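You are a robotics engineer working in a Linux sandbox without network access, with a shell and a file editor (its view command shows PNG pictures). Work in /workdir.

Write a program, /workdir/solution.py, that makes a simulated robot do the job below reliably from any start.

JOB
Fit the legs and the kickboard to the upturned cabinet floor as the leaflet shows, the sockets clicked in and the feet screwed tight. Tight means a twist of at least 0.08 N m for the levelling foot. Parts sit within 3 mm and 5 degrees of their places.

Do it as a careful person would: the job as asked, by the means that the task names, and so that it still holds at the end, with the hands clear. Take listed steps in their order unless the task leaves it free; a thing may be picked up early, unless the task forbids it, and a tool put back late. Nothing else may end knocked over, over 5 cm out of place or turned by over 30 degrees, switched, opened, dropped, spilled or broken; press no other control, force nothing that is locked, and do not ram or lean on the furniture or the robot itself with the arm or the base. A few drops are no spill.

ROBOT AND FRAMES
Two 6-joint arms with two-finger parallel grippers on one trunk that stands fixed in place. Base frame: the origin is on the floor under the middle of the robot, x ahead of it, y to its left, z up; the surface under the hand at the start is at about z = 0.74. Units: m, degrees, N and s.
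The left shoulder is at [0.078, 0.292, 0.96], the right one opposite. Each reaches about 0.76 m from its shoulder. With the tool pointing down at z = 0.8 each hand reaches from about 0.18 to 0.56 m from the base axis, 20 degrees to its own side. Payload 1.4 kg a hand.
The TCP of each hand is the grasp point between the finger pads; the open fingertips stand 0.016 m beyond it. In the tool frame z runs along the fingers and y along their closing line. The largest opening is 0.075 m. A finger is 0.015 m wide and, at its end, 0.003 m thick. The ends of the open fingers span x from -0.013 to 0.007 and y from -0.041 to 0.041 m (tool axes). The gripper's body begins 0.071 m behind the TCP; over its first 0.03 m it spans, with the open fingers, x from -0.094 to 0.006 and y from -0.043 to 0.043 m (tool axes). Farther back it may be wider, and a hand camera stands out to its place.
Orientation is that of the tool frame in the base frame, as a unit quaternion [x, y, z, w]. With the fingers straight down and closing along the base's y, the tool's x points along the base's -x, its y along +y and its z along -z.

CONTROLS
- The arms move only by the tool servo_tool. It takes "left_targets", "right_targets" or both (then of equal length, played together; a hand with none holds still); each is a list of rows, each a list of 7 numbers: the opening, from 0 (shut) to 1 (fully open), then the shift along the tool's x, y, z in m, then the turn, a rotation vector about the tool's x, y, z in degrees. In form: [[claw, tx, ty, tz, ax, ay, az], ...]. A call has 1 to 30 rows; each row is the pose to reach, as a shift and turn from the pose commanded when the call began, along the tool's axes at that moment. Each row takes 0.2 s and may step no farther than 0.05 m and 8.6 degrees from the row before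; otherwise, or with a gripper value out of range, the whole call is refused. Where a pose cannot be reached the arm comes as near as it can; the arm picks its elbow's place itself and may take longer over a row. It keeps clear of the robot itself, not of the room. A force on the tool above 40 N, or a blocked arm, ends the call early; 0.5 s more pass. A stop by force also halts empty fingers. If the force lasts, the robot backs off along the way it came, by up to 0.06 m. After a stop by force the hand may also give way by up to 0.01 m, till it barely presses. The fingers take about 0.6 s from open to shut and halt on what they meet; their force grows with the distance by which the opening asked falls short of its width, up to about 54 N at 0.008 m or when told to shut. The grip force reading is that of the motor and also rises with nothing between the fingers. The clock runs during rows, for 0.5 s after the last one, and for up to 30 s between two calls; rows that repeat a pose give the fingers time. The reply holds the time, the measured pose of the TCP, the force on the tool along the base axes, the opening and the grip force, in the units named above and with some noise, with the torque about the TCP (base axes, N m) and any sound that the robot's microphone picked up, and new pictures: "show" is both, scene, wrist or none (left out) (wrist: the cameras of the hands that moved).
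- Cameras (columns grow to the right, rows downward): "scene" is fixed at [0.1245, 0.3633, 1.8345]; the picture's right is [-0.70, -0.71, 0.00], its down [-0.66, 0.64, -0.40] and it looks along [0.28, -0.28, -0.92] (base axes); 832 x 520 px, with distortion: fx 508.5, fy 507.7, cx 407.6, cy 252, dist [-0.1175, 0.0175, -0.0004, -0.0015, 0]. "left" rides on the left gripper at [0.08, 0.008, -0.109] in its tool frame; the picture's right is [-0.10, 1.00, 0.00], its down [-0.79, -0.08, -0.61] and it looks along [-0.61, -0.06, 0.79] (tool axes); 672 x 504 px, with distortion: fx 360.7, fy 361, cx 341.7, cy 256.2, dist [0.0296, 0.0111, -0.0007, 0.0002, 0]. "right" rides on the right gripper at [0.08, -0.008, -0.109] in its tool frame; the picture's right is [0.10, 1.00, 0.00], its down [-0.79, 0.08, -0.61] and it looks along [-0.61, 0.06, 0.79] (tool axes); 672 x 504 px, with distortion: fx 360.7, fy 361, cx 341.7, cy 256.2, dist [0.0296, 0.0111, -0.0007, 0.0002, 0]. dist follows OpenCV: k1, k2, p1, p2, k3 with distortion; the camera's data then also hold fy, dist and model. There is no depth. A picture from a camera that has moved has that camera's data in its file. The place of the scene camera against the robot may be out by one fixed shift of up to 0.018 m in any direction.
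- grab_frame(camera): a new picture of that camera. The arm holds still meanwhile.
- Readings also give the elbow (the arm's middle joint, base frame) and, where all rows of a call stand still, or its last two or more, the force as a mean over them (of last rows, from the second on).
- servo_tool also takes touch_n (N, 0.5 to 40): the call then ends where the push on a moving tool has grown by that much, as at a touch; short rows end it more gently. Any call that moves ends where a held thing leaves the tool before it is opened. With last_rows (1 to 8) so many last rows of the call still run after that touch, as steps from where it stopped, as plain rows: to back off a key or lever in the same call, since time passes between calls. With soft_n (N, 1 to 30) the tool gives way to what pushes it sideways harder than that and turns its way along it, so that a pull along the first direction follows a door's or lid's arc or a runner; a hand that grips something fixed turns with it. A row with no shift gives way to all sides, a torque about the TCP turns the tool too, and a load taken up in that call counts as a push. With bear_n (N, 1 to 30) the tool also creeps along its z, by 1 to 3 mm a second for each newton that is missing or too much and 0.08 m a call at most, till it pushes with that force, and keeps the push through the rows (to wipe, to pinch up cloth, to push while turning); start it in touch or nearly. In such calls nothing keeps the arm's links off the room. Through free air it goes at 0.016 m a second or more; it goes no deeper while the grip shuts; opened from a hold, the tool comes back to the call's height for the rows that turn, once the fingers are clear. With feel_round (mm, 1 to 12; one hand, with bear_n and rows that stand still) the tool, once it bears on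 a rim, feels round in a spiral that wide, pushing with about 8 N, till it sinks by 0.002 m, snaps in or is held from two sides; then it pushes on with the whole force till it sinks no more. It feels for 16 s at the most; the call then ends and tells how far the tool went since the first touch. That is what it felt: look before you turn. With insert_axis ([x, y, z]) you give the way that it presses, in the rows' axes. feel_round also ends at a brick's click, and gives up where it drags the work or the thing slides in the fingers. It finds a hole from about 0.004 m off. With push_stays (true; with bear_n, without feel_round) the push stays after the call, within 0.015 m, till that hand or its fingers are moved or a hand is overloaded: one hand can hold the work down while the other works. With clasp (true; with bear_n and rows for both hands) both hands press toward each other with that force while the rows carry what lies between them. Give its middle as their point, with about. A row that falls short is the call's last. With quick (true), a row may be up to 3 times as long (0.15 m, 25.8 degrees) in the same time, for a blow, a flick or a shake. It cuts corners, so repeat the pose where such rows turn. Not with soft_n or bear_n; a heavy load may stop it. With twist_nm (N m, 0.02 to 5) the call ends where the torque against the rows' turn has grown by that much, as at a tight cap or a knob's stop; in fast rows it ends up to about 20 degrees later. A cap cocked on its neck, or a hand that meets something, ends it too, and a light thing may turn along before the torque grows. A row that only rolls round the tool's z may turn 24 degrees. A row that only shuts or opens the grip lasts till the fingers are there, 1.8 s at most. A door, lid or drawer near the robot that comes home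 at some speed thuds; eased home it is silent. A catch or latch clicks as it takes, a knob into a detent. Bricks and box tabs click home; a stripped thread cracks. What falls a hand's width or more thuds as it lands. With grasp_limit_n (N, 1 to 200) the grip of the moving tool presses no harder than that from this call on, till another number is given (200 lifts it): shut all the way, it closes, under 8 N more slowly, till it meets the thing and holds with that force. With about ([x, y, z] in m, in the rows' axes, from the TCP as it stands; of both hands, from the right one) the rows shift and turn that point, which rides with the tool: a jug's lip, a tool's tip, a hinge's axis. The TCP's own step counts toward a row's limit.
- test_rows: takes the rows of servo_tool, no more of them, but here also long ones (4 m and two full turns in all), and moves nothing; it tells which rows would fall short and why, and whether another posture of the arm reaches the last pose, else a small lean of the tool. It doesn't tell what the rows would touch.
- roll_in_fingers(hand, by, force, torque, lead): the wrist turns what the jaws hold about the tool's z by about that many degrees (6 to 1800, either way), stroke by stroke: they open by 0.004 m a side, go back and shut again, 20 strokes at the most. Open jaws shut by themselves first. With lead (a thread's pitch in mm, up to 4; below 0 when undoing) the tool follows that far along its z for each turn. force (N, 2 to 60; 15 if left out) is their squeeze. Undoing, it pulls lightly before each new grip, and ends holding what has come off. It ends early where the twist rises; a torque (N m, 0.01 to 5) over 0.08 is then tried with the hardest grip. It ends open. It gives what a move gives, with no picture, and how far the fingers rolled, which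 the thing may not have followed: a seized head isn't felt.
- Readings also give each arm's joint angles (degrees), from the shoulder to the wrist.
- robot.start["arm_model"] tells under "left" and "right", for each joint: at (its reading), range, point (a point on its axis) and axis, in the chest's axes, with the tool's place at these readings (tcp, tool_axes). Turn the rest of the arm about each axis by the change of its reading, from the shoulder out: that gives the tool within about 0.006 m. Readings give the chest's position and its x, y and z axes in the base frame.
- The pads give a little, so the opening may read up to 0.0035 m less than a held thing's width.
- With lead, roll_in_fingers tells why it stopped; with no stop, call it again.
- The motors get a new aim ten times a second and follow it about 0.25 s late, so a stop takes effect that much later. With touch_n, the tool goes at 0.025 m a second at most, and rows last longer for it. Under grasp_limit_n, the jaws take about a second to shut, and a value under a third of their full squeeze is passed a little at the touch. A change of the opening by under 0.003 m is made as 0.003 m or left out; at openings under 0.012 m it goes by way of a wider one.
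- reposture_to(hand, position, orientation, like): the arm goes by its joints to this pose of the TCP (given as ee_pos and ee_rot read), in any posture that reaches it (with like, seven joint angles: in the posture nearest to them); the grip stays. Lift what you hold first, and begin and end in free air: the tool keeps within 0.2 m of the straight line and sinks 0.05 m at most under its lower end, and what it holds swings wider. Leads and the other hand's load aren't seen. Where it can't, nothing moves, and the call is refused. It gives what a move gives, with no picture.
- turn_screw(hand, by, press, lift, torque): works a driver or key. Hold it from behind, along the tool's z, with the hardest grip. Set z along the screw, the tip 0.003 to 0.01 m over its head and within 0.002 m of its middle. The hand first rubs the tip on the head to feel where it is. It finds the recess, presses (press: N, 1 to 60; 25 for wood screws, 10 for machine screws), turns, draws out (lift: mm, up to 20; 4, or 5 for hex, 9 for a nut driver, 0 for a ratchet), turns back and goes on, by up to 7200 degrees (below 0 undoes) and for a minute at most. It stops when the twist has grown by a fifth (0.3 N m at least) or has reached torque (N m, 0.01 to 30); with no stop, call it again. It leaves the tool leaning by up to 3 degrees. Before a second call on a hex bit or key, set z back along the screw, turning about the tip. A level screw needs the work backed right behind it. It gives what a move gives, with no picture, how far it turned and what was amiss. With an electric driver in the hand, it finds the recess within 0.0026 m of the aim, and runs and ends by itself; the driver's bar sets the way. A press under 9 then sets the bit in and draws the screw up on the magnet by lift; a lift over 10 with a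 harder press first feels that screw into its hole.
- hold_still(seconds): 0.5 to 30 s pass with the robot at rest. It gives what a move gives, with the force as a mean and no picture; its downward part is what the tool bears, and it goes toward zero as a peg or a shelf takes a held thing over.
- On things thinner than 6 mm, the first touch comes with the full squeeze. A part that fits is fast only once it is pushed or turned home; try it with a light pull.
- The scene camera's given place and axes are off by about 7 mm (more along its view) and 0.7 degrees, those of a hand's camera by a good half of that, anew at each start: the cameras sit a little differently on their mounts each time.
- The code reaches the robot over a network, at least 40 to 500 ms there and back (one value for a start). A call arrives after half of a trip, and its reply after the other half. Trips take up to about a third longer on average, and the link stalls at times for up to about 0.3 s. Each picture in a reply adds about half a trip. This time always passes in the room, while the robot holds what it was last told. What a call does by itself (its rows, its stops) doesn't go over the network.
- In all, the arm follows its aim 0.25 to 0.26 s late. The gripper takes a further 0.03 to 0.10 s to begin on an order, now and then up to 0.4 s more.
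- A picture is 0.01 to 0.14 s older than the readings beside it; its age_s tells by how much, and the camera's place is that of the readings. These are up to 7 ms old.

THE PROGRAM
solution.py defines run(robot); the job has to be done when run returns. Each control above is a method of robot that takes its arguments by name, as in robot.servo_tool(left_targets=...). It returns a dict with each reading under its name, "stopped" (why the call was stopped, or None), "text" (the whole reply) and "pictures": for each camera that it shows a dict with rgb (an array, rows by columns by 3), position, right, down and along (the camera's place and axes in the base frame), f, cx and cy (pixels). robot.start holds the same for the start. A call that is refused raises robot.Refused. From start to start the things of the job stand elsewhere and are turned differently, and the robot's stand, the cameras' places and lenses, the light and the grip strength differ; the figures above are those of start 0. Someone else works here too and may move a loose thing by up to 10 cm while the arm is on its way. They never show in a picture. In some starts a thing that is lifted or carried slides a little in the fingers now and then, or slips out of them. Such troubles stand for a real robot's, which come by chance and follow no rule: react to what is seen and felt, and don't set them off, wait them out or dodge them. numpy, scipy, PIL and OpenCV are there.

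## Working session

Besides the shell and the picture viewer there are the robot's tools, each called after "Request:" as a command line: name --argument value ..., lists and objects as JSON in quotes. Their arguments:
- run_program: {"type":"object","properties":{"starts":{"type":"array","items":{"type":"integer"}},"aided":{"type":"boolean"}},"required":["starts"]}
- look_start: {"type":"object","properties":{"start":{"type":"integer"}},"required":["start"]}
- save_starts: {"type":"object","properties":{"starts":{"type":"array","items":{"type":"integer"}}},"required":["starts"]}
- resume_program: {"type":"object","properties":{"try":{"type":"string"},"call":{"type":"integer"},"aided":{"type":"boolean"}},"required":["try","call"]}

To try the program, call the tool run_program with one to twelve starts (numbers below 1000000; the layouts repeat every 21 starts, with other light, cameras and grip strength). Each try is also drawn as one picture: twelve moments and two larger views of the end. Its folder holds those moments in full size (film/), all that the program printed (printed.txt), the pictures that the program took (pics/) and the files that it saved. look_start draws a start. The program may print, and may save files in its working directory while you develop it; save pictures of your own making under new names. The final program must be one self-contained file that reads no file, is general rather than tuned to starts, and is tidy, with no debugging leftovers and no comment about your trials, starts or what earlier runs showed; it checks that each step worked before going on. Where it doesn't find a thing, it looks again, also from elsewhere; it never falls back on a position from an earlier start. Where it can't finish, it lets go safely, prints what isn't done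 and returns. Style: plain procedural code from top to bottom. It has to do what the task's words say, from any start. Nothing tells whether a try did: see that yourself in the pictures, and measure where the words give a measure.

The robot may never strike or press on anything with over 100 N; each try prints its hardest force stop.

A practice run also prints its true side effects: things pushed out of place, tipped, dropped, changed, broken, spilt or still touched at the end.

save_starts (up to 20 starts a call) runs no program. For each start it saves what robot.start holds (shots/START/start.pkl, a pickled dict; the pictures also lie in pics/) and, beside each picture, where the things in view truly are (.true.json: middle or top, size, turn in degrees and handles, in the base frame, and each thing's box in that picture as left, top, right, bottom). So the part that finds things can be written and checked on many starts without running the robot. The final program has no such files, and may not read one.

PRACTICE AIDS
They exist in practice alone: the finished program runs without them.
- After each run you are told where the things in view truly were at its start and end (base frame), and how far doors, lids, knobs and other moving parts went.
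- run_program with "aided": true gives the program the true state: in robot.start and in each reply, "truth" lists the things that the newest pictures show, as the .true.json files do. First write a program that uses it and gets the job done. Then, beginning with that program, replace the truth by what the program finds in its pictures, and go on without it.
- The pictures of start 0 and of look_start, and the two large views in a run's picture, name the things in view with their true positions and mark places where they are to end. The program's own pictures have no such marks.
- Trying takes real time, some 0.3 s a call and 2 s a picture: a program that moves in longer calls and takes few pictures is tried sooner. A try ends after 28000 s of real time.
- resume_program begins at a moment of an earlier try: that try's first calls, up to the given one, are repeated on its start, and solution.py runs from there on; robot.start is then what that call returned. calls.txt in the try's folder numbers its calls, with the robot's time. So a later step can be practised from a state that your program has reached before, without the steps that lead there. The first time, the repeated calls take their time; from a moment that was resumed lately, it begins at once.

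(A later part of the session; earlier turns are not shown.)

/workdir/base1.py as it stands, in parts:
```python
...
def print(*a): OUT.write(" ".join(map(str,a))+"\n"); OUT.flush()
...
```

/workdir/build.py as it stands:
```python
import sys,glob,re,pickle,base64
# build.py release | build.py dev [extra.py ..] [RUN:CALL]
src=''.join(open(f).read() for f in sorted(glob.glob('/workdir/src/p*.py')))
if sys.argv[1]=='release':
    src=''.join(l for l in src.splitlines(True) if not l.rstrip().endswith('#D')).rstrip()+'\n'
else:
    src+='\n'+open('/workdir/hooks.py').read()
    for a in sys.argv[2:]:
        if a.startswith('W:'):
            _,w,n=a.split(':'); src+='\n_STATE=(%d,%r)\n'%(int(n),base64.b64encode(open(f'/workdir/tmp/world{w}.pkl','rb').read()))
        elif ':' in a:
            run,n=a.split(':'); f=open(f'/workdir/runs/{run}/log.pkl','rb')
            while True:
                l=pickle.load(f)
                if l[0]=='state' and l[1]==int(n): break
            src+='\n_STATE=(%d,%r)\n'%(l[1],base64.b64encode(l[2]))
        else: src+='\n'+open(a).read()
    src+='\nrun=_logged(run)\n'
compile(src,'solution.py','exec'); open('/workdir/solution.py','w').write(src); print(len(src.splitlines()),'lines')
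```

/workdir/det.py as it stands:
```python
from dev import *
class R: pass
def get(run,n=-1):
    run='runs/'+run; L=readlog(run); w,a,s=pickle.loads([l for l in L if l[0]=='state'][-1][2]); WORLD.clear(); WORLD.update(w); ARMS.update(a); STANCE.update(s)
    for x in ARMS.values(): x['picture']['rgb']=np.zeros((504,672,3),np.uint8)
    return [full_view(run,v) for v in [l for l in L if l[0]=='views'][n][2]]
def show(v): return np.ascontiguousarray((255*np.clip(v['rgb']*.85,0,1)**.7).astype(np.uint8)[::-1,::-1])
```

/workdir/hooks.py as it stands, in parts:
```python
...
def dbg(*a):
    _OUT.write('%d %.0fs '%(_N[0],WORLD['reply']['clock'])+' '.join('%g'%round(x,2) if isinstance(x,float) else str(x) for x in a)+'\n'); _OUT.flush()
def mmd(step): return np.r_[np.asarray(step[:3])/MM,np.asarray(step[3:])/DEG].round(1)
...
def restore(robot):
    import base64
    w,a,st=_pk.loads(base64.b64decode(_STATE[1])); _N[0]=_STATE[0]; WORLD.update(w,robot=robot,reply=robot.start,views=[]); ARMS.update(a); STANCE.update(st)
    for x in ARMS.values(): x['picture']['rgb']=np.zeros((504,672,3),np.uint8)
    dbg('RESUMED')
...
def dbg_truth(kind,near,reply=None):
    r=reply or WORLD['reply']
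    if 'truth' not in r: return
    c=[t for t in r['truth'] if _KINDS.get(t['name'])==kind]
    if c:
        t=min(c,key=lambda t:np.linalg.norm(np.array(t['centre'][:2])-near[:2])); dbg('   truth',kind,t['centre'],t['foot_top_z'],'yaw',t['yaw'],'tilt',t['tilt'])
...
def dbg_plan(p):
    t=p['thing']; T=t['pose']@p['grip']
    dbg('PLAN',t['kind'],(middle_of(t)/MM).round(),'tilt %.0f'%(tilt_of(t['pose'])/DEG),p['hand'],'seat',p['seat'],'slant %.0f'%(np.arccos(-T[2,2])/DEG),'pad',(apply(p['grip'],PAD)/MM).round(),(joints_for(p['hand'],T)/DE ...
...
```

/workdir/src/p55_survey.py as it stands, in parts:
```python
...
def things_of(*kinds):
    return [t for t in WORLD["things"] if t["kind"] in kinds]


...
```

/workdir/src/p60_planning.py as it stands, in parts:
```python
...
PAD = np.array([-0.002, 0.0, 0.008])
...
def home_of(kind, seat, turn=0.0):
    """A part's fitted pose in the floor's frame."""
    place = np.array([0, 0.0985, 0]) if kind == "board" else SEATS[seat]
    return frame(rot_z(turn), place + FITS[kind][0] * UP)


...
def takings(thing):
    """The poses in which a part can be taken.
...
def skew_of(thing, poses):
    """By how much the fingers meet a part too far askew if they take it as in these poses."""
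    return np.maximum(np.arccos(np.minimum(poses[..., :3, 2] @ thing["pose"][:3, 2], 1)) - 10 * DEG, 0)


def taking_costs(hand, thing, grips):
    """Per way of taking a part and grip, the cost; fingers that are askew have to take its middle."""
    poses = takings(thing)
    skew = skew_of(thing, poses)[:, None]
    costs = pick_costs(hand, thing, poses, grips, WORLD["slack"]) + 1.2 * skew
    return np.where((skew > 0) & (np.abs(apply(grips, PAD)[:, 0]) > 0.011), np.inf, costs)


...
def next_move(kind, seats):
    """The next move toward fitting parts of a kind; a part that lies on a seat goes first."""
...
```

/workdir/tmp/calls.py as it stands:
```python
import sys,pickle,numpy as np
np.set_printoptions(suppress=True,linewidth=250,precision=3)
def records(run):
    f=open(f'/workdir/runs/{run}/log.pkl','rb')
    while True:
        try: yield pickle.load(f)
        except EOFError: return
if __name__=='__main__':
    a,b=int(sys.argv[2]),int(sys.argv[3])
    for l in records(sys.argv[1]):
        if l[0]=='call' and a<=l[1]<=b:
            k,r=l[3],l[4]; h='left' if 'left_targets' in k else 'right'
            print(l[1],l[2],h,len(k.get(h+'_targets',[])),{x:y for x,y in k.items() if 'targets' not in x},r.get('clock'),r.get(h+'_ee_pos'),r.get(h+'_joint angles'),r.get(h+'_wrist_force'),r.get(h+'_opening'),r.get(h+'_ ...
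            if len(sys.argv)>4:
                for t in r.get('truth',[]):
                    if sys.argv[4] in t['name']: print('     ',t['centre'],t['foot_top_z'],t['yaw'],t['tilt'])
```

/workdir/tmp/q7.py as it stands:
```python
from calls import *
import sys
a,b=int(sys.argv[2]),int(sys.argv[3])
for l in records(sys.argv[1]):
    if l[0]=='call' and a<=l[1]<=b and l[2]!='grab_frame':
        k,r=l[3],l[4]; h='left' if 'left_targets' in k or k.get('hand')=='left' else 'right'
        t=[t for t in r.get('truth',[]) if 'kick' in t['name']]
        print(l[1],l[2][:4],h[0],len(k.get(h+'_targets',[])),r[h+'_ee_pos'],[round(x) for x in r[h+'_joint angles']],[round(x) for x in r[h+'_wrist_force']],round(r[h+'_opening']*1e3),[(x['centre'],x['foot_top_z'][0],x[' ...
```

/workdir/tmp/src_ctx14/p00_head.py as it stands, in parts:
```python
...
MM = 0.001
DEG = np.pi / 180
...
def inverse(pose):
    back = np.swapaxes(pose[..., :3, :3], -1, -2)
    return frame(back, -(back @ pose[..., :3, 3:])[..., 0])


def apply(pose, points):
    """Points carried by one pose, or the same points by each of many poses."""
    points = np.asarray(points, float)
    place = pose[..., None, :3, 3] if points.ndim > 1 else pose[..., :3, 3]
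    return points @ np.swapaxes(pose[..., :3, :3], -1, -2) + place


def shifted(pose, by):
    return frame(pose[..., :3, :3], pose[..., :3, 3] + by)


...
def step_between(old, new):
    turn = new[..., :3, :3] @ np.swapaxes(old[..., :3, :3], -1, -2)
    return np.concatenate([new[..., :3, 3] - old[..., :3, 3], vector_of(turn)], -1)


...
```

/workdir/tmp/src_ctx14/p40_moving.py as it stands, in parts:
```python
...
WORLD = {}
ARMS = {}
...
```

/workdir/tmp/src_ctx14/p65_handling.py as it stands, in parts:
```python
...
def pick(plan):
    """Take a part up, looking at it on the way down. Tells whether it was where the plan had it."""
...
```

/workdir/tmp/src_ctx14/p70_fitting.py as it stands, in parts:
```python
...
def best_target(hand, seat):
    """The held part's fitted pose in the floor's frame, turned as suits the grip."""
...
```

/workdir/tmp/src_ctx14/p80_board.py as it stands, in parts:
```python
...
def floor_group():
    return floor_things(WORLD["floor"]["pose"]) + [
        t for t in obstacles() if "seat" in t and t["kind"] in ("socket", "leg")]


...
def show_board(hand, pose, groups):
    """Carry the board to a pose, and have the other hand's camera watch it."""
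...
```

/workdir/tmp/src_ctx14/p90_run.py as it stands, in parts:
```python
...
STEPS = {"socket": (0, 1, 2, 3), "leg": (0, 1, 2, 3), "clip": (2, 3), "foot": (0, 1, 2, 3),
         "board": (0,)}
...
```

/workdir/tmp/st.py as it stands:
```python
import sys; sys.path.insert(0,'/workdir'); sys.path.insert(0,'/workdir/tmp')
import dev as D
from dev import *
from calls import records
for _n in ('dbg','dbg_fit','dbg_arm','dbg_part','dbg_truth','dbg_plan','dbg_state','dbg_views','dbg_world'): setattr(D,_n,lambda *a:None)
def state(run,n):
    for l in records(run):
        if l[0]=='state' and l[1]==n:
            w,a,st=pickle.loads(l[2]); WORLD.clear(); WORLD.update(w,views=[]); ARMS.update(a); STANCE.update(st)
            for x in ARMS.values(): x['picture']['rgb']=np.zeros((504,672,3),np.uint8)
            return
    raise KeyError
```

```bash
cd /workdir/tmp; export OMP_NUM_THREADS=1 OPENBLAS_NUM_THREADS=1; cat w.py
cat > m2.py <<'E'
from st import *
import time,re
for run in sys.argv[1:]:
    t=open('../runs/%s/out.txt'%run).read()
    ns=[int(m[1]) for m in re.finditer(r'(?m)^(\d+) \S+ STATE step\n(?:(?!.*STATE).*\n)*?.*PLAN board',t)]
    first=re.search(r'(?m)^(\d+) \S+ STATE step',t)[1]
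    for n in ns[:1]:
        state(run,n); p=next_move('board',[0]); t_=p['thing']; T=t_['pose']@p['grip']; tk=takings(t_); c=taking_costs(p['hand'],t_,p['grip'][None])[:,0]; sk=skew_of(t_,tk[c.argmin()])
        print(run,first,n,p['hand'],p['seat'],'slant %.0f'%(np.arccos(-T[2,2])/DEG),'shift %.0f'%(apply(p['grip'],PAD)[0]/MM),'slack',WORLD['slack'],'skew %.0f'%(sk/DEG),(t_['pose'][:3,3]/MM).round(),flush=True)
E
python3 m2.py 045_start{67,68,69,70,71,73,76,77,78,79,80}; ls ../runs | tr '\n' ' '
```

```text
import sys,time; sys.path.insert(0,'/workdir')
from det import *
import dev
dev.dbg=lambda *a:None
def world(s):
    w,a,st=pickle.load(open('/workdir/tmp/world%d.pkl'%s,'rb')); WORLD.clear(); WORLD.update(w); ARMS.update(a); STANCE.update(st)
    for x in ARMS.values(): x['picture']['rgb']=np.zeros((504,672,3),np.uint8)
def seat_it(t,seat): t.update(seat=seat,pose=WORLD['floor']['pose']@home_of(t['kind'],seat))
def slant(T): return np.arccos(-T[2,2])/DEG
_w=world
def world(s):
    _w(s); WORLD.setdefault('failed',[]); WORLD['known']=True
    WORLD['ground']=ConvexHull(np.vstack([apply(t["pose"], corners(t["kind"])) for t in WORLD["things"]])[:,:2]).equations
045_start67 100 777 left None slant 48 shift -30 slack 0.0 skew 0 [610.  90. 745.]
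045_start68 98 841 left 0 slant 18 shift -10 slack 0.0 skew 0 [553.  64. 745.]
045_start69 93 804 left 0 slant 45 shift 0 slack 0.0 skew 0 [610. 144. 746.]
045_start70 96 799 left 0 slant 45 shift -10 slack 0.5 skew 11 [660.  70. 745.]
045_start71 98 830 left 0 slant 15 shift 0 slack 0.0 skew 0 [505.  79. 746.]
045_start73 97 747 left 0 slant 15 shift 0 slack 0.0 skew 0 [560. 122. 745.]
045_start76 160 988 left 0 slant 33 shift -10 slack 0.5 skew 8 [621.  79. 745.]
045_start77 99 823 left 0 slant 30 shift -10 slack 0.0 skew 0 [575.  40. 746.]
045_start78 95 856 right 0 slant 30 shift 10 slack 0.0 skew 0 [563. -17. 746.]
045_start79 99 780 left 0 slant 30 shift -10 slack 0.0 skew 0 [564.  28. 747.]
045_start80 95 802 right 0 slant 48 shift 30 slack 0.0 skew 0 [603. -24. 745.]
002_start1 004_start0 005_start0 006_start11 006_start15 006_start3 007_start11 008_start15 009_start0 010_start0 011_start0 012_start0 013_start0 013_start12 014_start0 014_start12 015_start12 016_start12 017_start0 017_start12 017_start2 018_start0 018_start12 019_start0 019_start12 020_start0 020_start12 021_start0 021_start11 022_start0 022_start11 023_start0 024_start0 025_start0 026_start0 027_start0 028_start0 028_start1 028_start10 028_start2 028_start3 028_start4 028_start5 028_start6 028_start7 028_start8 028_start9 029_start11 029_start12 029_start13 029_start14 029_start15 029_start16 029_start17 029_start18 029_start19 029_start20 030_start17 031_start0 031_start12 031_start2 031_start9 032_start0 032_start1 032_start12 032_start2 032_start3 032_start9 033_start10 033_start11 033_start13 033_start14 033_start15 033_start16 033_start17 033_start20 033_start4 033_start5 033_start6 033_start8 034_start0 034_start11 034_start15 034_start17 034_start18 034_start19 034_start2 034_start20 034_start7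 035_start18 036_start7 037_start7 038_start7 039_start7 040_start42 040_start43 040_start44 040_start45 040_start49 040_start51 040_start54 040_start60 040_start62 041_start45 042_start45 043_start45 044_start45 045_start67 045_start68 045_start69 045_start70 045_start71 045_start73 045_start74 045_start76 045_start77 045_start78 045_start79 045_start80 
```

```bash
cd /workdir; export OMP_NUM_THREADS=1 OPENBLAS_NUM_THREADS=1
cat > exp11.py <<'E'
def run(robot):
    restore(robot)
    saved=[(t,t['pose']) for t in WORLD['things']]
    for kind in list(STEPS)[:-1]:
        for t,x in zip(things_of(kind),STEPS[kind]): t.update(seat=x,pose=WORLD['floor']['pose']@home_of(kind,x))
    plan=next_move('board',[0])
    for t,p in saved: t['pose']=p; t.pop('seat',None)
    dbg_plan(plan); WORLD['plan']=plan
    for k in range(2):
        if pick(plan): break
    dbg_truth('board',plan['thing']['pose'][:2,3])
    hand=plan['hand']
    target=best_target(hand,0)
    show_board(hand, WORLD['floor']['pose']@shifted(target,(0,0.02,0.09)), [floor_group()])
    dbg('grip',mmd(step_between(inverse(plan['grip']),ARMS[hand]['held']['grip'])))
E
python3 build.py dev exp11.py 045_start76:160; grep -n "STATE" runs/045_start76/out.txt | head -3; sed -n 1,200p runs/045_start76/out.txt | grep -v confirm | grep -v " part " | cut -c1-220 | head -60
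```

```text
2956 lines
202:160 404s STATE step
262:201 499s STATE step
294:224 549s STATE step
1 0s resync r [0. 0. 0. 0. 0. 0.] [ 0.  0. -0. -0. -0.  0.]
3 5s resync l [ 0. -0. -0. -0. -0. -0.] [0. 0. 0. 0. 0. 0.]
5 9s resync l [-0.5 -1.5  1.1 -1.2 -0.9 -0.6] [ 0.1  0.1 -0.1  0.1  0.1 -0. ]
7 13s resync l [ 0.3  1.1 -1.3  1.3  0.7  1. ] [-0.1 -0.   0.  -0.1 -0.2 -0. ]
9 18s resync l [-0.2  1.2 -0.7 -0.9 -0.7  0.9] [ 0.  -0.1  0.1 -0.3  0.1  0.1]
12 25s resync l [-0.  -1.7 -0.9  0.8  0.8 -0.7] [ 0.   0.1 -0.  -0.  -0.1  0.1]
14 30s resync l [ 0.3  1.4  0.9 -1.   1.   0.6] [-0.1 -0.  -0.   0.1 -0.1  0. ]
16 34s resync l [ 0.2 -1.3  1.4 -1.4 -0.8  0.6] [ 0.   0.   0.  -0.   0.2  0. ]
18 38s resync l [-0.3 -0.6  1.  -1.5 -0.7 -0.6] [ 0.1 -0.  -0.   0.1  0.1 -0. ]
21 44s resync l [-0.4  1.2 -1.5  1.2 -1.  -0.9] [ 0.1  0.   0.   0.   0.  -0.1]
24 51s resync l [ 0.3 -1.   1.4 -1.5  0.7  0.7] [-0.1  0.  -0.   0.  -0.1  0. ]
26 55s resync l [ 0.2  0.7 -1.1 -1.5  0.9  0.5] [-0.1  0.  -0.   0.1 -0.1 -0.1]
28 59s resync l [ 0.4  1.5 -1.6  1.4  1.   0.9] [-0.1 -0.1  0.  -0.  -0.   0. ]
30 65s resync r [-0.1  0.2 -1.1 -0.8 -0.6 -0.4] [-0.   0.   0.   0.  -0.   0.1]
33 72s resync r [ 0.1  1.1 -1.   1.   0.7 -0.7] [-0.1 -0.   0.  -0.1 -0.1 -0. ]
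35 78s resync r [-0.4  1.5  0.6 -1.2 -0.8  1. ] [ 0.1 -0.1  0.  -0.   0.1  0.2]
37 82s resync r [ 0.6 -1.9  1.  -1.4  1.   0.9] [-0.   0.1 -0.   0.1  0.  -0. ]
39 87s resync r [-0.4  2.1 -2.2  1.9 -0.8 -0.9] [ 0.1 -0.1  0.2 -0.1  0.1  0.1]
41 91s resync r [-0.3  1.4  0.7  1.  -0.9 -0.7] [ 0.  -0.1  0.1 -0.1 -0.1  0.1]
43 95s resync r [-0.3 -2.   1.  -1.3 -0.9  0.9] [ 0.1  0.1 -0.   0.2 -0.  -0. ]
45 100s resync r [ 0.3 -1.6  0.8 -1.4  0.7 -0.9] [-0.   0.1 -0.1  0.1 -0.1 -0. ]
47 105s resync r [ 0.3 -1.5  0.8 -1.3  0.6 -0.8] [-0.1  0.  -0.   0.1 -0.1 -0. ]
49 109s resync r [-0.5  1.3 -1.4  1.6 -1.  -0.8] [ 0.1 -0.1  0.1 -0.1  0.1 -0. ]
52 116s resync r [ 0.4  1.7 -1.2  1.6  1.   0.8] [-0.1 -0.1  0.1 -0.1 -0.1 -0. ]
54 120s resync r [ 0.4 -1.4  0.2  1.5  1.  -0.5] [-0.1  0.1 -0.1  0.1 -0.   0.1]
56 124s resync r [-0.3 -1.7  0.8  1.4 -1.   0.8] [ 0.1  0.1 -0.   0.   0.1 -0. ]
58 128s resync r [-0.5 -1.   0.8 -1.4 -1.  -0.7] [ 0.   0.1 -0.   0.   0.   0.1]
60 133s resync r [-0.3  1.   0.8  1.1  1.   0.9] [ 0.  -0.1 -0.  -0.3 -0.  -0.1]
62 137s resync r [ 0.4  1.2 -1.4 -1.4 -1.   0.7] [-0.1 -0.1  0.   0.  -0.  -0. ]
64 141s resync r [-0.5 -0.8  1.1  1.2  0.8 -0.9] [ 0.   0.  -0.  -0.1  0.   0. ]
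66 146s resync r [ 0.4 -0.8  0.8 -1.5  0.9  1.1] [-0.   0.1 -0.   0.  -0.1 -0. ]
68 150s resync r [ 0.6  0.6 -0.9 -1.2  1.2  1. ] [-0.1 -0.1  0.1 -0.  -0.   0. ]
71 157s resync r [-0.3  1.  -1.   1.3 -0.9 -0.5] [ 0.1 -0.1  0.1 -0.1  0.1 -0.1]
73 162s resync r [ 0.3 -1.   1.1 -1.6  0.7 -0.6] [-0.1  0.   0.   0.  -0.  -0. ]
75 167s resync l [ 0.2 -0.4  0.2 -0.9 -0.3 -0.2] [-0.   0.   0.   0.   0.   0.1]
77 172s resync l [ 0.4  1.5 -0.1 -1.2  0.9  0.6] [-0.  -0.   0.   0.  -0.  -0.1]
79 176s resync l [ 0.4 -1.2  0.4  1.4  0.7  0.9] [-0.   0.1 -0.1  0.1  0.  -0. ]
81 180s resync l [-0.2 -1.4 -1.2  1.  -0.9 -0.8] [ 0.1  0.1 -0.1 -0.   0.1  0. ]
83 184s resync l [-0.2  1.1 -1.2 -0.8  0.7  0.7] [ 0.1 -0.   0.  -0.   0.   0. ]
86 190s resync l [-0.1 -0.9  1.1  1.  -0.7 -0.7] [ 0.   0.  -0.  -0.   0.1 -0.1]
88 195s resync l [-0.1  0.9  1.  -1.1 -0.8 -0.5] [ 0.1 -0.   0.   0.1  0.   0.1]
90 199s resync l [ 0.1 -0.7  0.8 -1.1 -1.1 -0.8] [-0.1  0.  -0.   0.1 -0.   0. ]
92 202s resync l [-0.3  0.9 -0.8  0.6 -0.9 -0.4] [ 0. -0.  0.  0. -0.  0.]
94 207s resync l [ 0.2 -0.8 -0.9  0.8  0.7 -0.9] [-0.1  0.   0.  -0.1 -0.1  0.1]
95 211s leaflet 0.47 [ 0.83 -0.25] 92
95 211s WORLD floor[440, 104, 748] block[552, -231, 760] board[622, 80, 803] stand[622, 80, 755] leaflet[825, -255, 872] foot[379, -162, 771] leg[478, 336, 787] leg[629, 510, 788] clip[470, -363, 747] leg[751, 327, 787] 
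96 211s resync l [ 0.5 -1.5  0.9 -1.1  0.9  0.7] [ 0.1 -0.2  0.4 -0.1  0.1  0.1]
99 249s resync r [-0.4 -0.3  0.1  0.7 -1.1 -0.6] [-0.   0.  -0.  -0.   0.  -0.1]
101 254s resync r [0.2 1.  0.5 1.4 0.2 0.7] [-0.  -0.   0.  -0.1  0.  -0. ]
103 258s resync r [-0.3  1.5 -1.6 -1.1 -0.8  0.8] [ 0.1  0.  -0.   0.1  0.  -0. ]
106 265s resync r [-0.4 -1.5  0.9  1.2 -0.9 -0.9] [ 0.   0.1 -0.   0.   0.  -0.1]
108 269s resync r [ 0.5 -1.4  0.7  1.3  1.1  0.8] [-0.1  0.  -0.  -0.  -0.  -0.1]
110 273s resync r [ 0.5  1.1 -1.3  1.4  1.1  0.9] [-0.1 -0.   0.1 -0.1 -0.  -0. ]
113 281s resync r [-0.4 -0.7  0.7 -1.2  0.8  0.7] [ 0.1  0.1 -0.   0.  -0.  -0.1]
115 286s resync l [-0.5 -0.1 -0.6 -1.1 -0.8  0.6] [-0.   0.  -0.1  0.1 -0.1  0. ]
117 291s resync l [-0.6  0.5  0.9  1.2  0.7  0.6] [ 0.1 -0.  -0.  -0.  -0.  -0. ]
119 295s resync l [-0.3  1.6 -1.6  1.2 -0.7  0.6] [ 0.1 -0.1  0.  -0.1  0.1 -0.1]
122 303s resync l [ 0.4  1.4  0.7 -1.  -0.9 -0.8] [-0.  -0.1  0.   0.   0.1  0. ]
124 307s resync l [-0.3 -1.5  0.9  1.1  0.9 -0.6] [ 0.   0.1 -0.1  0.  -0.1 -0.1]
126 311s resync l [ 0.4  1.4 -1.3  0.6  1.2  0.7] [-0.1 -0.1  0.1 -0.2 -0.   0. ]
```

Request:
resume_program --try "045_start76" --call 160 --aided true

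```text
start 76: the program ran to its end; ended at 432 s after 14 calls; force stops 0; side effects: none; picture: runs/046_start76/film.png
truly, at the start (base frame, m): cabinet floor middle [0.431, 0.104, 0.748], turned -88.0 degrees; cabinet leg middle [0.666, 0.1, 0.787], turned -125.0 degrees; cabinet leg middle [0.74, 0.328, 0.787], turned -61.0 degrees; cabinet leg middle [0.467, 0.335, 0.787], turned 159.0 degrees; cabinet leg middle [0.617, 0.509, 0.787], turned -12.0 degrees; plinth clip middle [0.461, -0.373, 0.748], turned 170.0 degrees; plinth clip middle [0.556, -0.34, 0.748], turned 120.0 degrees; green kickboard middle [0.609, 0.08, 0.803], turned -90.0 degrees; leg socket middle [0.386, 0.558, 0.759], turned -145.0 degrees; levelling foot middle [0.64, -0.338, 0.772], turned -71.0 degrees; leg socket middle [0.336, 0.421, 0.759], turned -71.0 degrees; levelling foot middle [0.664, -0.207, 0.772], turned 153.0 degrees; leg socket middle [0.588, 0.368, 0.759], turned -126.0 degrees; levelling foot middle [0.316, -0.336, 0.772], turned -9.0 degrees; leg socket middle [0.497, 0.505, 0.759], turned 98.0 degrees; levelling foot middle [0.371, -0.162, 0.772], turned 115.0 degrees
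truly, at the end (base frame, m): cabinet floor middle [0.431, 0.104, 0.748], turned -88.0 degrees; cabinet leg middle [0.666, 0.1, 0.787], turned -125.0 degrees; cabinet leg middle [0.74, 0.328, 0.787], turned -61.0 degrees; cabinet leg middle [0.467, 0.335, 0.787], turned 159.0 degrees; cabinet leg middle [0.617, 0.509, 0.787], turned -12.0 degrees; plinth clip middle [0.461, -0.373, 0.748], turned 170.0 degrees; plinth clip middle [0.556, -0.34, 0.748], turned 120.0 degrees; green kickboard middle [0.609, 0.08, 0.804], turned -90.0 degrees; leg socket middle [0.386, 0.558, 0.759], turned -145.0 degrees; levelling foot middle [0.64, -0.338, 0.772], turned -71.0 degrees; leg socket middle [0.336, 0.421, 0.759], turned -71.0 degrees; levelling foot middle [0.664, -0.207, 0.772], turned 153.0 degrees; leg socket middle [0.588, 0.368, 0.759], turned -126.0 degrees; levelling foot middle [0.316, -0.336, 0.772], turned -9.0 degrees; leg socket middle [0.497, 0.505, 0.759], turned 98.0 degrees; levelling foot middle [0.371, -0.162, 0.772], turned 115.0 degrees
CRASH   raise RuntimeError("the fingers missed the %s" % kind)
RuntimeError: the fingers missed the board
```

```bash
cd /workdir; cut -c1-260 runs/046_start76/out.txt | head -40; grep -n "WORLD\|leaflet" runs/045_start76/out.txt | cut -c1-500 | head; ls runs/046_start76/pics runs/046_start76/fits; cd tmp; python3 q7.py 046_start76 160 175
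```

```text
160 404s RESUMED
160 404s PLAN board [622.  80. 803.] tilt 0 left seat 0 slant 33 pad [-10.   0. 105.] [ 15.  77.  14.  80.  58. -73.]
160 404s lookout 140 [0.88 0.93 0.93] [-241.26  -19.8   148.81]
161 404s resync l [-0.4 -1.6  0.5  1.3  1.   0.8] [ 0.   0.1 -0.1 -0.   0.  -0. ]
163 411s fit m board 0.98 279 d [ 0.5  0.3 -0.1  0.2 -0.2  0.1] sd [0.2 0.1 0.2 0.1 0.2 0.1] at [622.5  80.1 745.1] -90.2 0.5
164 411s resync l [ 0.2  1.6 -1.5 -1.3 -1.  -1. ] [-0.  -0.2  0.2 -0.1  0.1  0. ]
167 418s resync l [-0.3  2.   0.1 -0.7 -0.9 -0.8] [ 0.1 -0.   0.   0.  -0.  -0. ]
169 422s poised 28 l tcp [604.7 103.7 879.7] err [-1.8 -0.6 -1.2  0.2 -0.   0.1] lag [ 0.2  2.3 -0.1 -0.4  0.7  0.5] F [1.3 0.8 2.6] T [0.0, 0.09, -0.08] o 65.9 0
171 426s poised 28 l tcp [605.3 104.6 879.5] err [-1.1  0.3 -1.4 -0.2  0.6 -0.1] lag [ 0.4  1.9  0.6 -1.2  1.1  0.6] F [-0.2  0.8  2.2] T [-0.01, 0.09, -0.05] o 65.9 0.1
172 428s at grasp l tcp [611.4  96.1 854.9] err [ 1.2 -0.1  0.5 -0.  -0.1 -0.2] lag [ 0.4  1.8  1.  -1.2  1.   0.8] F [0.9 0.6 3. ] T [0.01, 0.1, -0.08] o 65.9 0.1
173 430s shut l tcp [612.8  95.7 855.4] lag [ 0.1  1.   0.1 -0.2  0.4  0.2] F [-4.1  1.4  0.7] T [-0.02, 0.0, -0.07] o 30 0.4
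Traceback (most recent call last):
  File "solution.py", line 2897, in wrapped
    try: run(_Proxy(robot))
         ~~~^^^^^^^^^^^^^^^
  File "solution.py", line 2947, in run
    if pick(plan): break
       ~~~~^^^^^^
  File "solution.py", line 2116, in pick
    grasp(hand, kind, 25 if askew else HOLDS[kind][4])
    ~~~~~^^^^^^^^^^^^^^^^^^^^^^^^^^^^^^^^^^^^^^^^^^^^^
  File "solution.py", line 2037, in grasp
    raise RuntimeError("the fingers missed the %s" % kind)
RuntimeError: the fingers missed the board
174 432s STATE 
cpu 1 s
49:95 211s leaflet 0.47 [ 0.83 -0.25] 92
107:95 211s WORLD floor[440, 104, 748] block[552, -231, 760] board[622, 80, 803] stand[622, 80, 755] leaflet[825, -255, 872] foot[379, -162, 771] leg[478, 336, 787] leg[629, 510, 788] clip[470, -363, 747] leg[751, 327, 787] socket[599, 369, 758] socket[347, 423, 758] foot[672, -208, 770] foot[647, -339, 771] socket[508, 505, 759] socket[397, 559, 759] foot[322, -334, 773] clip[571, -335, 747]
155:127 315s WORLD floor[440, 104, 748] block[552, -231, 760] board[622, 80, 803] stand[622, 80, 755] leaflet[825, -255, 872] foot[379, -162, 771] leg[478, 336, 787] leg[629, 510, 788] clip[470, -363, 747] leg[751, 327, 787] socket[599, 369, 758] socket[347, 423, 758] foot[672, -208, 770] foot[647, -339, 771] socket[508, 505, 759] socket[397, 559, 759] foot[322, -334, 773] clip[571, -335, 747]
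201:160 404s WORLD floor[440, 104, 748] block[552, -231, 760] board[622, 80, 803] stand[622, 80, 755] leaflet[825, -255, 872] foot[379, -162, 771] leg[478, 336, 787] leg[629, 510, 788] clip[470, -363, 747] leg[751, 327, 787] socket[599, 369, 758] socket[347, 423, 758] foot[672, -208, 770] foot[647, -339, 771] socket[508, 505, 759] socket[397, 559, 759] foot[322, -334, 773] clip[571, -335, 747] leg[675, 99, 787]
716:578 1352s WORLD floor[440, 106, 748] block[552, -231, 760] board[620, 79, 803] stand[622, 80, 755] leaflet[825, -255, 872] foot[378, -161, 772] foot[671, -208, 772] foot[322, -336, 773] foot[656, -336, 759]t73
1224:1062 2597s WORLD floor[441, 105, 748] block[552, -231, 760] stand[622, 80, 755] leaflet[825, -255, 872]
1243:1093 2690s WORLD floor[441, 105, 748] block[552, -231, 760] stand[622, 80, 755] leaflet[825, -255, 872] board[385, 513, 799]
runs/046_start76/fits:
0163_001_m_board.jpg

runs/046_start76/pics:
199_left.json
199_left.png
203_left.json
203_left.png
209_left.json
209_left.png
211_left.json
211_left.png
212_left.json
212_left.png
161 repo l 0 [0.4416, 0.3538, 0.9537] [2, 24, 0, 84, 73, 129, 92] [0, 0, 0] 75 [([0.609, 0.08, 0.803], 0.746, -90.0, 0)]  []
162 serv l 16 [0.494, 0.073, 0.9683] [35, 42, 0, 53, 66, 118, 28] [-8, 7, -4] 66 [([0.609, 0.08, 0.803], 0.746, -90.0, 0)]  []
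163 serv l 3 [0.4939, 0.0666, 0.9678] [35, 42, 0, 52, 65, 118, 26] [-8, 7, -3] 66 [([0.609, 0.08, 0.803], 0.746, -90.0, 0)]  []
164 repo l 0 [0.494, 0.0674, 0.9681] [35, 42, 0, 52, 65, 118, 26] [0, 1, 0] 66 [([0.609, 0.08, 0.803], 0.746, -90.0, 0)]  []
165 serv l 20 [0.6027, 0.1127, 0.9182] [15, 50, 0, 51, 52, 62, -71] [-2, 0, 2] 66 [([0.609, 0.08, 0.803], 0.746, -90.0, 0)]  []
166 serv l 2 [0.6008, 0.1112, 0.9089] [15, 50, 0, 53, 50, 62, -73] [-2, 0, 2] 66 [([0.609, 0.08, 0.803], 0.746, -90.0, 0)]  []
167 repo l 0 [0.6003, 0.1106, 0.9087] [15, 50, 0, 53, 50, 62, -73] [0, 1, 0] 66 [([0.609, 0.08, 0.803], 0.746, -90.0, 0)]  []
168 serv l 3 [0.5992, 0.114, 0.903] [14, 51, 0, 53, 51, 60, -74] [-8, 0, 0] 66 [([0.609, 0.08, 0.803], 0.746, -90.0, 0)]  []
169 serv l 7 [0.5961, 0.1053, 0.876] [16, 53, 0, 55, 48, 62, -72] [1, 1, 3] 66 [([0.609, 0.08, 0.803], 0.746, -90.0, 0)]  []
170 serv l 5 [0.5976, 0.1154, 0.8949] [14, 52, 0, 52, 52, 60, -74] [0, -1, -4] 66 [([0.609, 0.08, 0.803], 0.746, -90.0, 0)]  []
171 serv l 7 [0.5967, 0.1061, 0.876] [16, 54, 0, 54, 49, 62, -72] [-1, 1, 3] 66 [([0.609, 0.08, 0.803], 0.746, -90.0, 0)]  []
172 serv l 8 [0.6028, 0.0976, 0.8513] [16, 56, 0, 55, 44, 62, -72] [1, 1, 3] 66 [([0.609, 0.08, 0.803], 0.746, -90.0, 0)]  []
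173 serv l 6 [0.6041, 0.0973, 0.8518] [16, 56, 0, 54, 44, 62, -72] [-4, 1, 1] 30 [([0.607, 0.08, 0.804], 0.746, -90.0, 1)]  []
174 serv l 4 [0.6043, 0.0972, 0.8518] [16, 56, 0, 54, 44, 62, -72] [-3, 1, 0] 66 [([0.608, 0.08, 0.804], 0.746, -90.0, 1)]  []
```

```bash
cd /workdir; sed -n '/^799 /,/^822 /p' runs/045_start70/out.txt | cut -c1-240
```

```text
799 1957s fit m foot 0.98 121 d [-0.4 -0.3  0.9 -0.5  0.5 -0.4] sd [0.7 0.8 0.3 0.8 0.8 0.6] at [378.9 179.  828.8] -1.4 0.7
799 1957s foot height 2.46
799 1957s    truth foot [0.382, 0.186, 0.858] [0.826, 0.89] yaw 59 tilt 0
799 1957s fit floor holes 0.99 233 d [-1.1  0.1  0.6 -0.   0.1  0.2] sd [0.1 0.1 0.5 0.1 0.2 0.1] at [380.1 180.4 756.6] -88.9 0.1
799 1957s lean [ 1.38 -2.4 ]
799 1957s STATE step
799 1957s PLAN board [660.  70. 803.] tilt 1 left seat 0 slant 45 pad [-10.   0. 105.] [ 12.  79.  14.  76.  46. -74.]
799 1957s lookout 140 [0.54 0.71 0.76] [-182.5    16.78  109.08]
800 1957s resync l [ 0.3 -0.4 -2.2  2.4  0.3 -0.9] [ 0.1  0.  -0.  -0.2  0.  -0. ]
801 1965s fit m board 0.92 210 d [-0.1  1.1 -1.6 -0.1  0.6 -0.3] sd [0.2 0.1 0.1 0.1 0.1 0.1] at [660.   71.4 743.7] -91.1 0.0
802 1965s resync l [ 0.2  1.6 -0.9  1.4  0.8 -0.9] [-0.  -0.1  0.1 -0.1 -0.1  0.1]
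805 1973s resync l [-0.6  1.8  1.2 -1.5 -0.8 -1.1] [ 0.1 -0.1 -0.1 -0.1  0.   0. ]
807 1977s poised 28 l tcp [642.8  98.5 876.4] err [-0.8 -0.8 -2.5 -0.1  0.1 -0.1] lag [ 0.5  1.9  0.2 -0.8  0.9  0.9] F [-0.2  1.1  2.9] T [0.0, 0.08, -0.1] o 65.9 0
808 1980s at grasp l tcp [648.1  89.6 856. ] err [ 0.6  1.2  2.6  0.  -0.2  0.1] lag [ 0.6  2.2 -1.6 -1.1  0.8  1. ] F [-8.6  2.5  0.8] T [0.02, 0.12, -0.06] o 65.9 0
809 1982s shut l tcp [651.1  88.4 862.6] lag [ 0.3  0.9 -0.  -0.7  0.5  0.4] F [-5.9  1.6  0.2] T [0.1, 0.04, -0.1] o 19.9 23.1
809 1982s ease l tcp [651.1  88.4 862.6] err [0. 0. 0. 0. 0. 0.] lag [ 0.3  0.9 -0.  -0.7  0.5  0.4] F [-5.9  1.6  0.2] T [0.1, 0.04, -0.1] o 19.9 23.1
810 1984s ease l tcp [645.2  88.4 866.1] err [-3.9 -0.1 -2.4 -0.1  1.5 -0.2] lag [ 0.3 -4.1  0.6 -2.8 -0.4 -0.1] F [10.6 -1.3 -2.7] T [0.14, 0.03, -0.11] o 18.2 24.7
811 1985s ease l tcp [645.3  88.3 866.6] err [-1.8 -0.1 -8.  -0.1  1.4 -0.2] lag [ 0.3 -5.   1.1 -4.7  0.1 -0.1] F [13.7 -0.9 -4.8] T [0.03, 0.09, -0.2] o 18.2 24.3
812 1986s ease l tcp [641.8  87.8 867.3] err [ -3.4  -0.6 -13.3   0.2   1.8  -0.2] lag [ 0.4 -5.1  0.3 -4.2 -0.1 -0.1] F [12.4 -0.5 -4.7] T [-0.02, 0.09, -0.16] o 17.7 21.5
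813 1988s ease l tcp [638.8  88.7 881.7] err [-8.3  0.2 -4.9  0.6  2.8 -0. ] lag [-0.5 -4.3 -0.7 -4.7 -0.4 -1.1] F [-4.2 -0.6 -8. ] T [-0.01, 0.1, -0.11] o 17 22.7
814 1990s ease l tcp [635.   89.6 876.7] err [-10.1   1.2 -15.9   0.7   3.6  -0.1] lag [-0.5 -4.7 -0.2 -5.9 -0.8 -0.7] F [10.6 -2.6 -4.1] T [0.11, 0.2, -0.14] o 16.4 24.2
815 1992s ease l tcp [638.7  88.8 890.1] err [-8.4  0.3 -8.5  0.5  2.5 -0. ] lag [-0.5 -3.7 -2.8 -5.1 -0.9 -1.2] F [-6.5  0.  -8. ] T [0.08, 0.15, -0.09] o 16.8 25.9
817 1996s lifted l tcp [633.8  90.2 914.3] err [ -3.7   1.1 -12.2   0.6   1.7   0.2] lag [-0.2 -4.  -3.2 -1.4 -1.1 -0.7] F [ 1.2 -0.4 -7.6] T [0.0, -0.02, -0.07] o 15.5 50.3
818 1996s resync l [-0.3 -2.6 -1.8  0.6  0.1 -0.5] [ 0.   0.1  0.1 -0.1 -0.1  0. ]
819 2000s lookout 140 [1.05 1.12 1.14] [-257.57  -93.29  166.38]
820 2000s resync r [ 0.6 -0.2  0.3 -0.5  0.9 -0.4] [ 0.1  0.  -0.  -0.  -0.   0. ]
822 2010s ! grab_frame {'taken': ''}
batch 033 (aided 4,5,6,8,10,11,13,14,15,16,17,20): 8 ok; 11 failed; 15,17,20 died in survey (OOM with 12 parallel? 4 GB sandbox)
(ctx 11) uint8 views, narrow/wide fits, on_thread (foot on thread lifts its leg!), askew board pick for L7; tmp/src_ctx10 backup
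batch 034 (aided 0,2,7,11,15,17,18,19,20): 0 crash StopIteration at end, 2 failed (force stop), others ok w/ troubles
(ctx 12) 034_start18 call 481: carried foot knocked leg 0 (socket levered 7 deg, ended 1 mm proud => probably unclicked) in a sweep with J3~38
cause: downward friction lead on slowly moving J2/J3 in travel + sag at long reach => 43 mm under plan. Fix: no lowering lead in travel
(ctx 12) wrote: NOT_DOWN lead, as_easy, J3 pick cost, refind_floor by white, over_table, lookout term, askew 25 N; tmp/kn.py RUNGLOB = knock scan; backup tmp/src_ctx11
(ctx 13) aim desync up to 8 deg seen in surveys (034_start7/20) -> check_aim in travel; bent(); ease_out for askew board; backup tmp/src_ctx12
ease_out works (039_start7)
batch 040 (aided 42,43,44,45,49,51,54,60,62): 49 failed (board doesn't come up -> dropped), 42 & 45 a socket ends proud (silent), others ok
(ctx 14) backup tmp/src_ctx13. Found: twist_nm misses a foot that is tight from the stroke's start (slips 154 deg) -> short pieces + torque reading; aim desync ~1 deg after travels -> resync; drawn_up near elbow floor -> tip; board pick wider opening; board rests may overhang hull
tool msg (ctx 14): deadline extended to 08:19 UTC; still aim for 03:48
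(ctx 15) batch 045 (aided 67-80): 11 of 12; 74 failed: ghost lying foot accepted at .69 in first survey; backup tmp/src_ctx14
```

```bash
cd /workdir/tmp; python3 calls.py 046_start76 172 174 | cut -c1-400; python3 - <<'E'
from calls import records
for l in records('046_start76'):
    if l[0]=='call' and l[1] in (172,173,174): print(l[1],l[2],{k:(v if k!='left_targets' else [[round(x,4) for x in r] for r in v]) for k,v in l[3].items()}); print(l[4]['text'][:1500]); print()
E
cat ../runs/045_start*/out.txt | grep " shut " | awk '{print $(NF-1), $NF}' | python3 -c "
import sys,numpy as np
a=np.array([l.split() for l in sys.stdin],float)
for lo,hi in ((0,25),(25,36),(36,43),(43,48),(48,80)):
    b=a[(a[:,0]>=lo)&(a[:,0]<hi)]; print(lo,hi,len(b),np.percentile(b[:,0],[0,5,50,95,100]),np.percentile(b[:,1],[0,1,5,50,95,100]))
"
```

```text
172 servo_tool left 8 {'show': 'wrist'} 428.1 [0.6028, 0.0976, 0.8513] [16.5, 56.2, 0.0, 54.6, 44.4, 62.4, -71.7] [1.3, 0.7, 2.7] 0.0659 0.1
173 servo_tool left 6 {'grasp_limit_n': 25} 430.2 [0.6041, 0.0973, 0.8518] [16.5, 56.3, 0.0, 54.4, 44.2, 62.5, -71.7] [-3.5, 1.2, 1.0] 0.03 0.4
174 servo_tool left 4 {} 431.9 [0.6043, 0.0972, 0.8518] [16.5, 56.3, 0.0, 54.5, 44.2, 62.5, -71.7] [-3.0, 0.6, 0.0] 0.0662 0.0
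172 servo_tool {'left_targets': [[0.88, 0.0015, -0.001, 0.0047, 0.1475, -0.0448, -0.0808], [0.88, 0.0027, -0.0014, 0.009, 0.057, -0.0043, -0.0294], [0.88, 0.0038, -0.0018, 0.0134, -0.0336, 0.0363, 0.022], [0.88, 0.005, -0.0022, 0.0177, -0.124, 0.0769, 0.0734], [0.88, 0.0061, -0.0026, 0.022, -0.2145, 0.1174, 0.1248], [0.88, 0.0073, -0.0029, 0.0264, -0.305, 0.158, 0.1763], [0.88, 0.0073, -0.0029, 0.0264, -0.305, 0.158, 0.1763], [0.88, 0.0073, -0.0029, 0.0264, -0.305, 0.158, 0.1763]], 'show': 'wrist'}
clock: 428.1
left_ee_pos: [0.6028, 0.0976, 0.8513]
left_ee_rot: [0.697, 0.646, -0.11, 0.292]
left_wrist_force: [1.3, 0.7, 2.7]
left_mean force: [0.86, 0.55, 3.01]
left_wrist_torque: [0.01, 0.1, -0.08]
left_opening: 0.0659
left_grasp_force: 0.1
left_joint angles: [16.5, 56.2, 0.0, 54.6, 44.4, 62.4, -71.7]
left_elbow: [0.29, 0.232, 1.1071]
right_ee_pos: [0.2725, -0.4525, 1.282]
right_ee_rot: [0.239, 0.781, -0.185, 0.546]
right_wrist_force: [0.0, 0.8, -0.5]
right_mean force: [0.31, 0.32, -1.25]
right_wrist_torque: [0.03, 0.02, -0.05]
right_opening: 0.0751
right_grasp_force: 0.1
right_joint angles: [-35.0, -25.8, 0.0, 74.7, 60.7, 90.7, -1.5]
right_elbow: [-0.0181, -0.245, 1.1979]
left joints allow a turn about the tool's z of: [40.0, -60.0]
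chest position: [0.0001, -0.0001, 0.96]
chest axes: [[1.0, 0.0, 0.0], [0.0, 1.0, 0.0], [0.0, 0.0, 1.0]]

173 servo_tool {'left_targets': [[0.0, -0.0058, 0.0066, -0.0089, -0.7467, -0.716, 0.7739], [0.0, -0.0058, 0.0066, -0.0089, -0.7467, -0.716, 0.7739], [0.0, -0.0058, 0.0066, -0.0089, -0.7467, -0.716, 0.7739], [0.0, -0.0058, 0.0066, -0.0089, -0.7467, -0.716, 0.7739], [0.0, -0.0058, 0.0066, -0.0089, -0.7467, -0.716, 0.7739], [0.0, -0.0058, 0.0066, -0.0089, -0.7467, -0.716, 0.7739]], 'grasp_limit_n': 25}
clock: 430.2
left_ee_pos: [0.6041, 0.0973, 0.8518]
left_ee_rot: [0.697, 0.645, -0.108, 0.294]
left_wrist_force: [-3.5, 1.2, 1.0]
left_mean force: [-4.1, 1.4, 0.72]
left_wrist_torque: [-0.02, 0.0, -0.07]
left_opening: 0.03
left_grasp_force: 0.4
left_joint angles: [16.5, 56.3, 0.0, 54.4, 44.2, 62.5, -71.7]
left_elbow: [0.29, 0.2322, 1.106]
right_ee_pos: [0.2725, -0.4525, 1.2821]
right_ee_rot: [0.239, 0.781, -0.185, 0.547]
right_wrist_force: [0.5, 0.4, -0.9]
right_mean force: [0.42, 0.64, -0.88]
right_wrist_torque: [0.1, 0.05, -0.03]
right_opening: 0.0751
right_grasp_force: 0.0
right_joint angles: [-35.0, -25.9, 0.0, 74.7, 60.7, 90.7, -1.5]
right_elbow: [-0.0181, -0.245, 1.1979]
left joints allow a turn about the tool's z of: [40.0, -50.0]
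chest position: [0.0001, -0.0001, 0.96]
chest axes: [[1.0, 0.0, 0.0], [0.0, 1.0, 0.0], [0.0, 0.0, 1.0]]

174 servo_tool {'left_targets': [[0.88, 0.0, 0.0, 0.0, 0.0, 0.0, 0.0], [0.88, 0.0, 0.0, 0.0, 0.0, 0.0, 0.0], [0.88, 0.0, 0.0, 0.0, 0.0, 0.0, 0.0], [0.88, 0.0, 0.0, 0.0, 0.0, 0.0, 0.0]]}
clock: 431.9
left_ee_pos: [0.6043, 0.0972, 0.8518]
left_ee_rot: [0.697, 0.645, -0.109, 0.295]
left_wrist_force: [-3.0, 0.6, 0.0]
left_mean force: [-3.11, 1.23, 0.67]
left_wrist_torque: [0.0, -0.02, -0.08]
left_opening: 0.0662
left_grasp_force: 0.0
left_joint angles: [16.5, 56.3, 0.0, 54.5, 44.2, 62.5, -71.7]
left_elbow: [0.29, 0.2322, 1.106]
right_ee_pos: [0.2725, -0.4525, 1.2822]
right_ee_rot: [0.239, 0.781, -0.185, 0.547]
right_wrist_force: [0.4, 0.8, -0.2]
right_mean force: [0.41, 0.44, -0.56]
right_wrist_torque: [0.05, 0.08, -0.05]
right_opening: 0.0751
right_grasp_force: 0.2
right_joint angles: [-35.0, -25.9, 0.0, 74.7, 60.7, 90.6, -1.5]
right_elbow: [-0.0181, -0.245, 1.1979]
left joints allow a turn about the tool's z of: [40.0, -50.0]
chest position: [0.0001, -0.0001, 0.96]
chest axes: [[1.0, 0.0, 0.0], [0.0, 1.0, 0.0], [0.0, 0.0, 1.0]]

0 25 14 [15.8   15.8   15.8   17.365 19.9  ] [23.1   26.532 40.26  53.95  59.035 59.1  ]
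25 36 56 [29.9  30.45 30.8  31.1  31.2 ] [49.6   49.655 49.8   54.15  59.575 60.4  ]
36 43 45 [38.7  39.   40.3  42.64 42.9 ] [ 7.1   7.54 15.06 20.2  58.9  60.5 ]
43 48 40 [43.    43.19  44.25  44.905 45.   ] [49.6   49.678 49.8   53.65  59.025 60.2  ]
48 80 408 [51.7 52.5 53.  53.6 57.5] [ 0.1    5.135  8.9   12.1   54.8   60.3  ]
```

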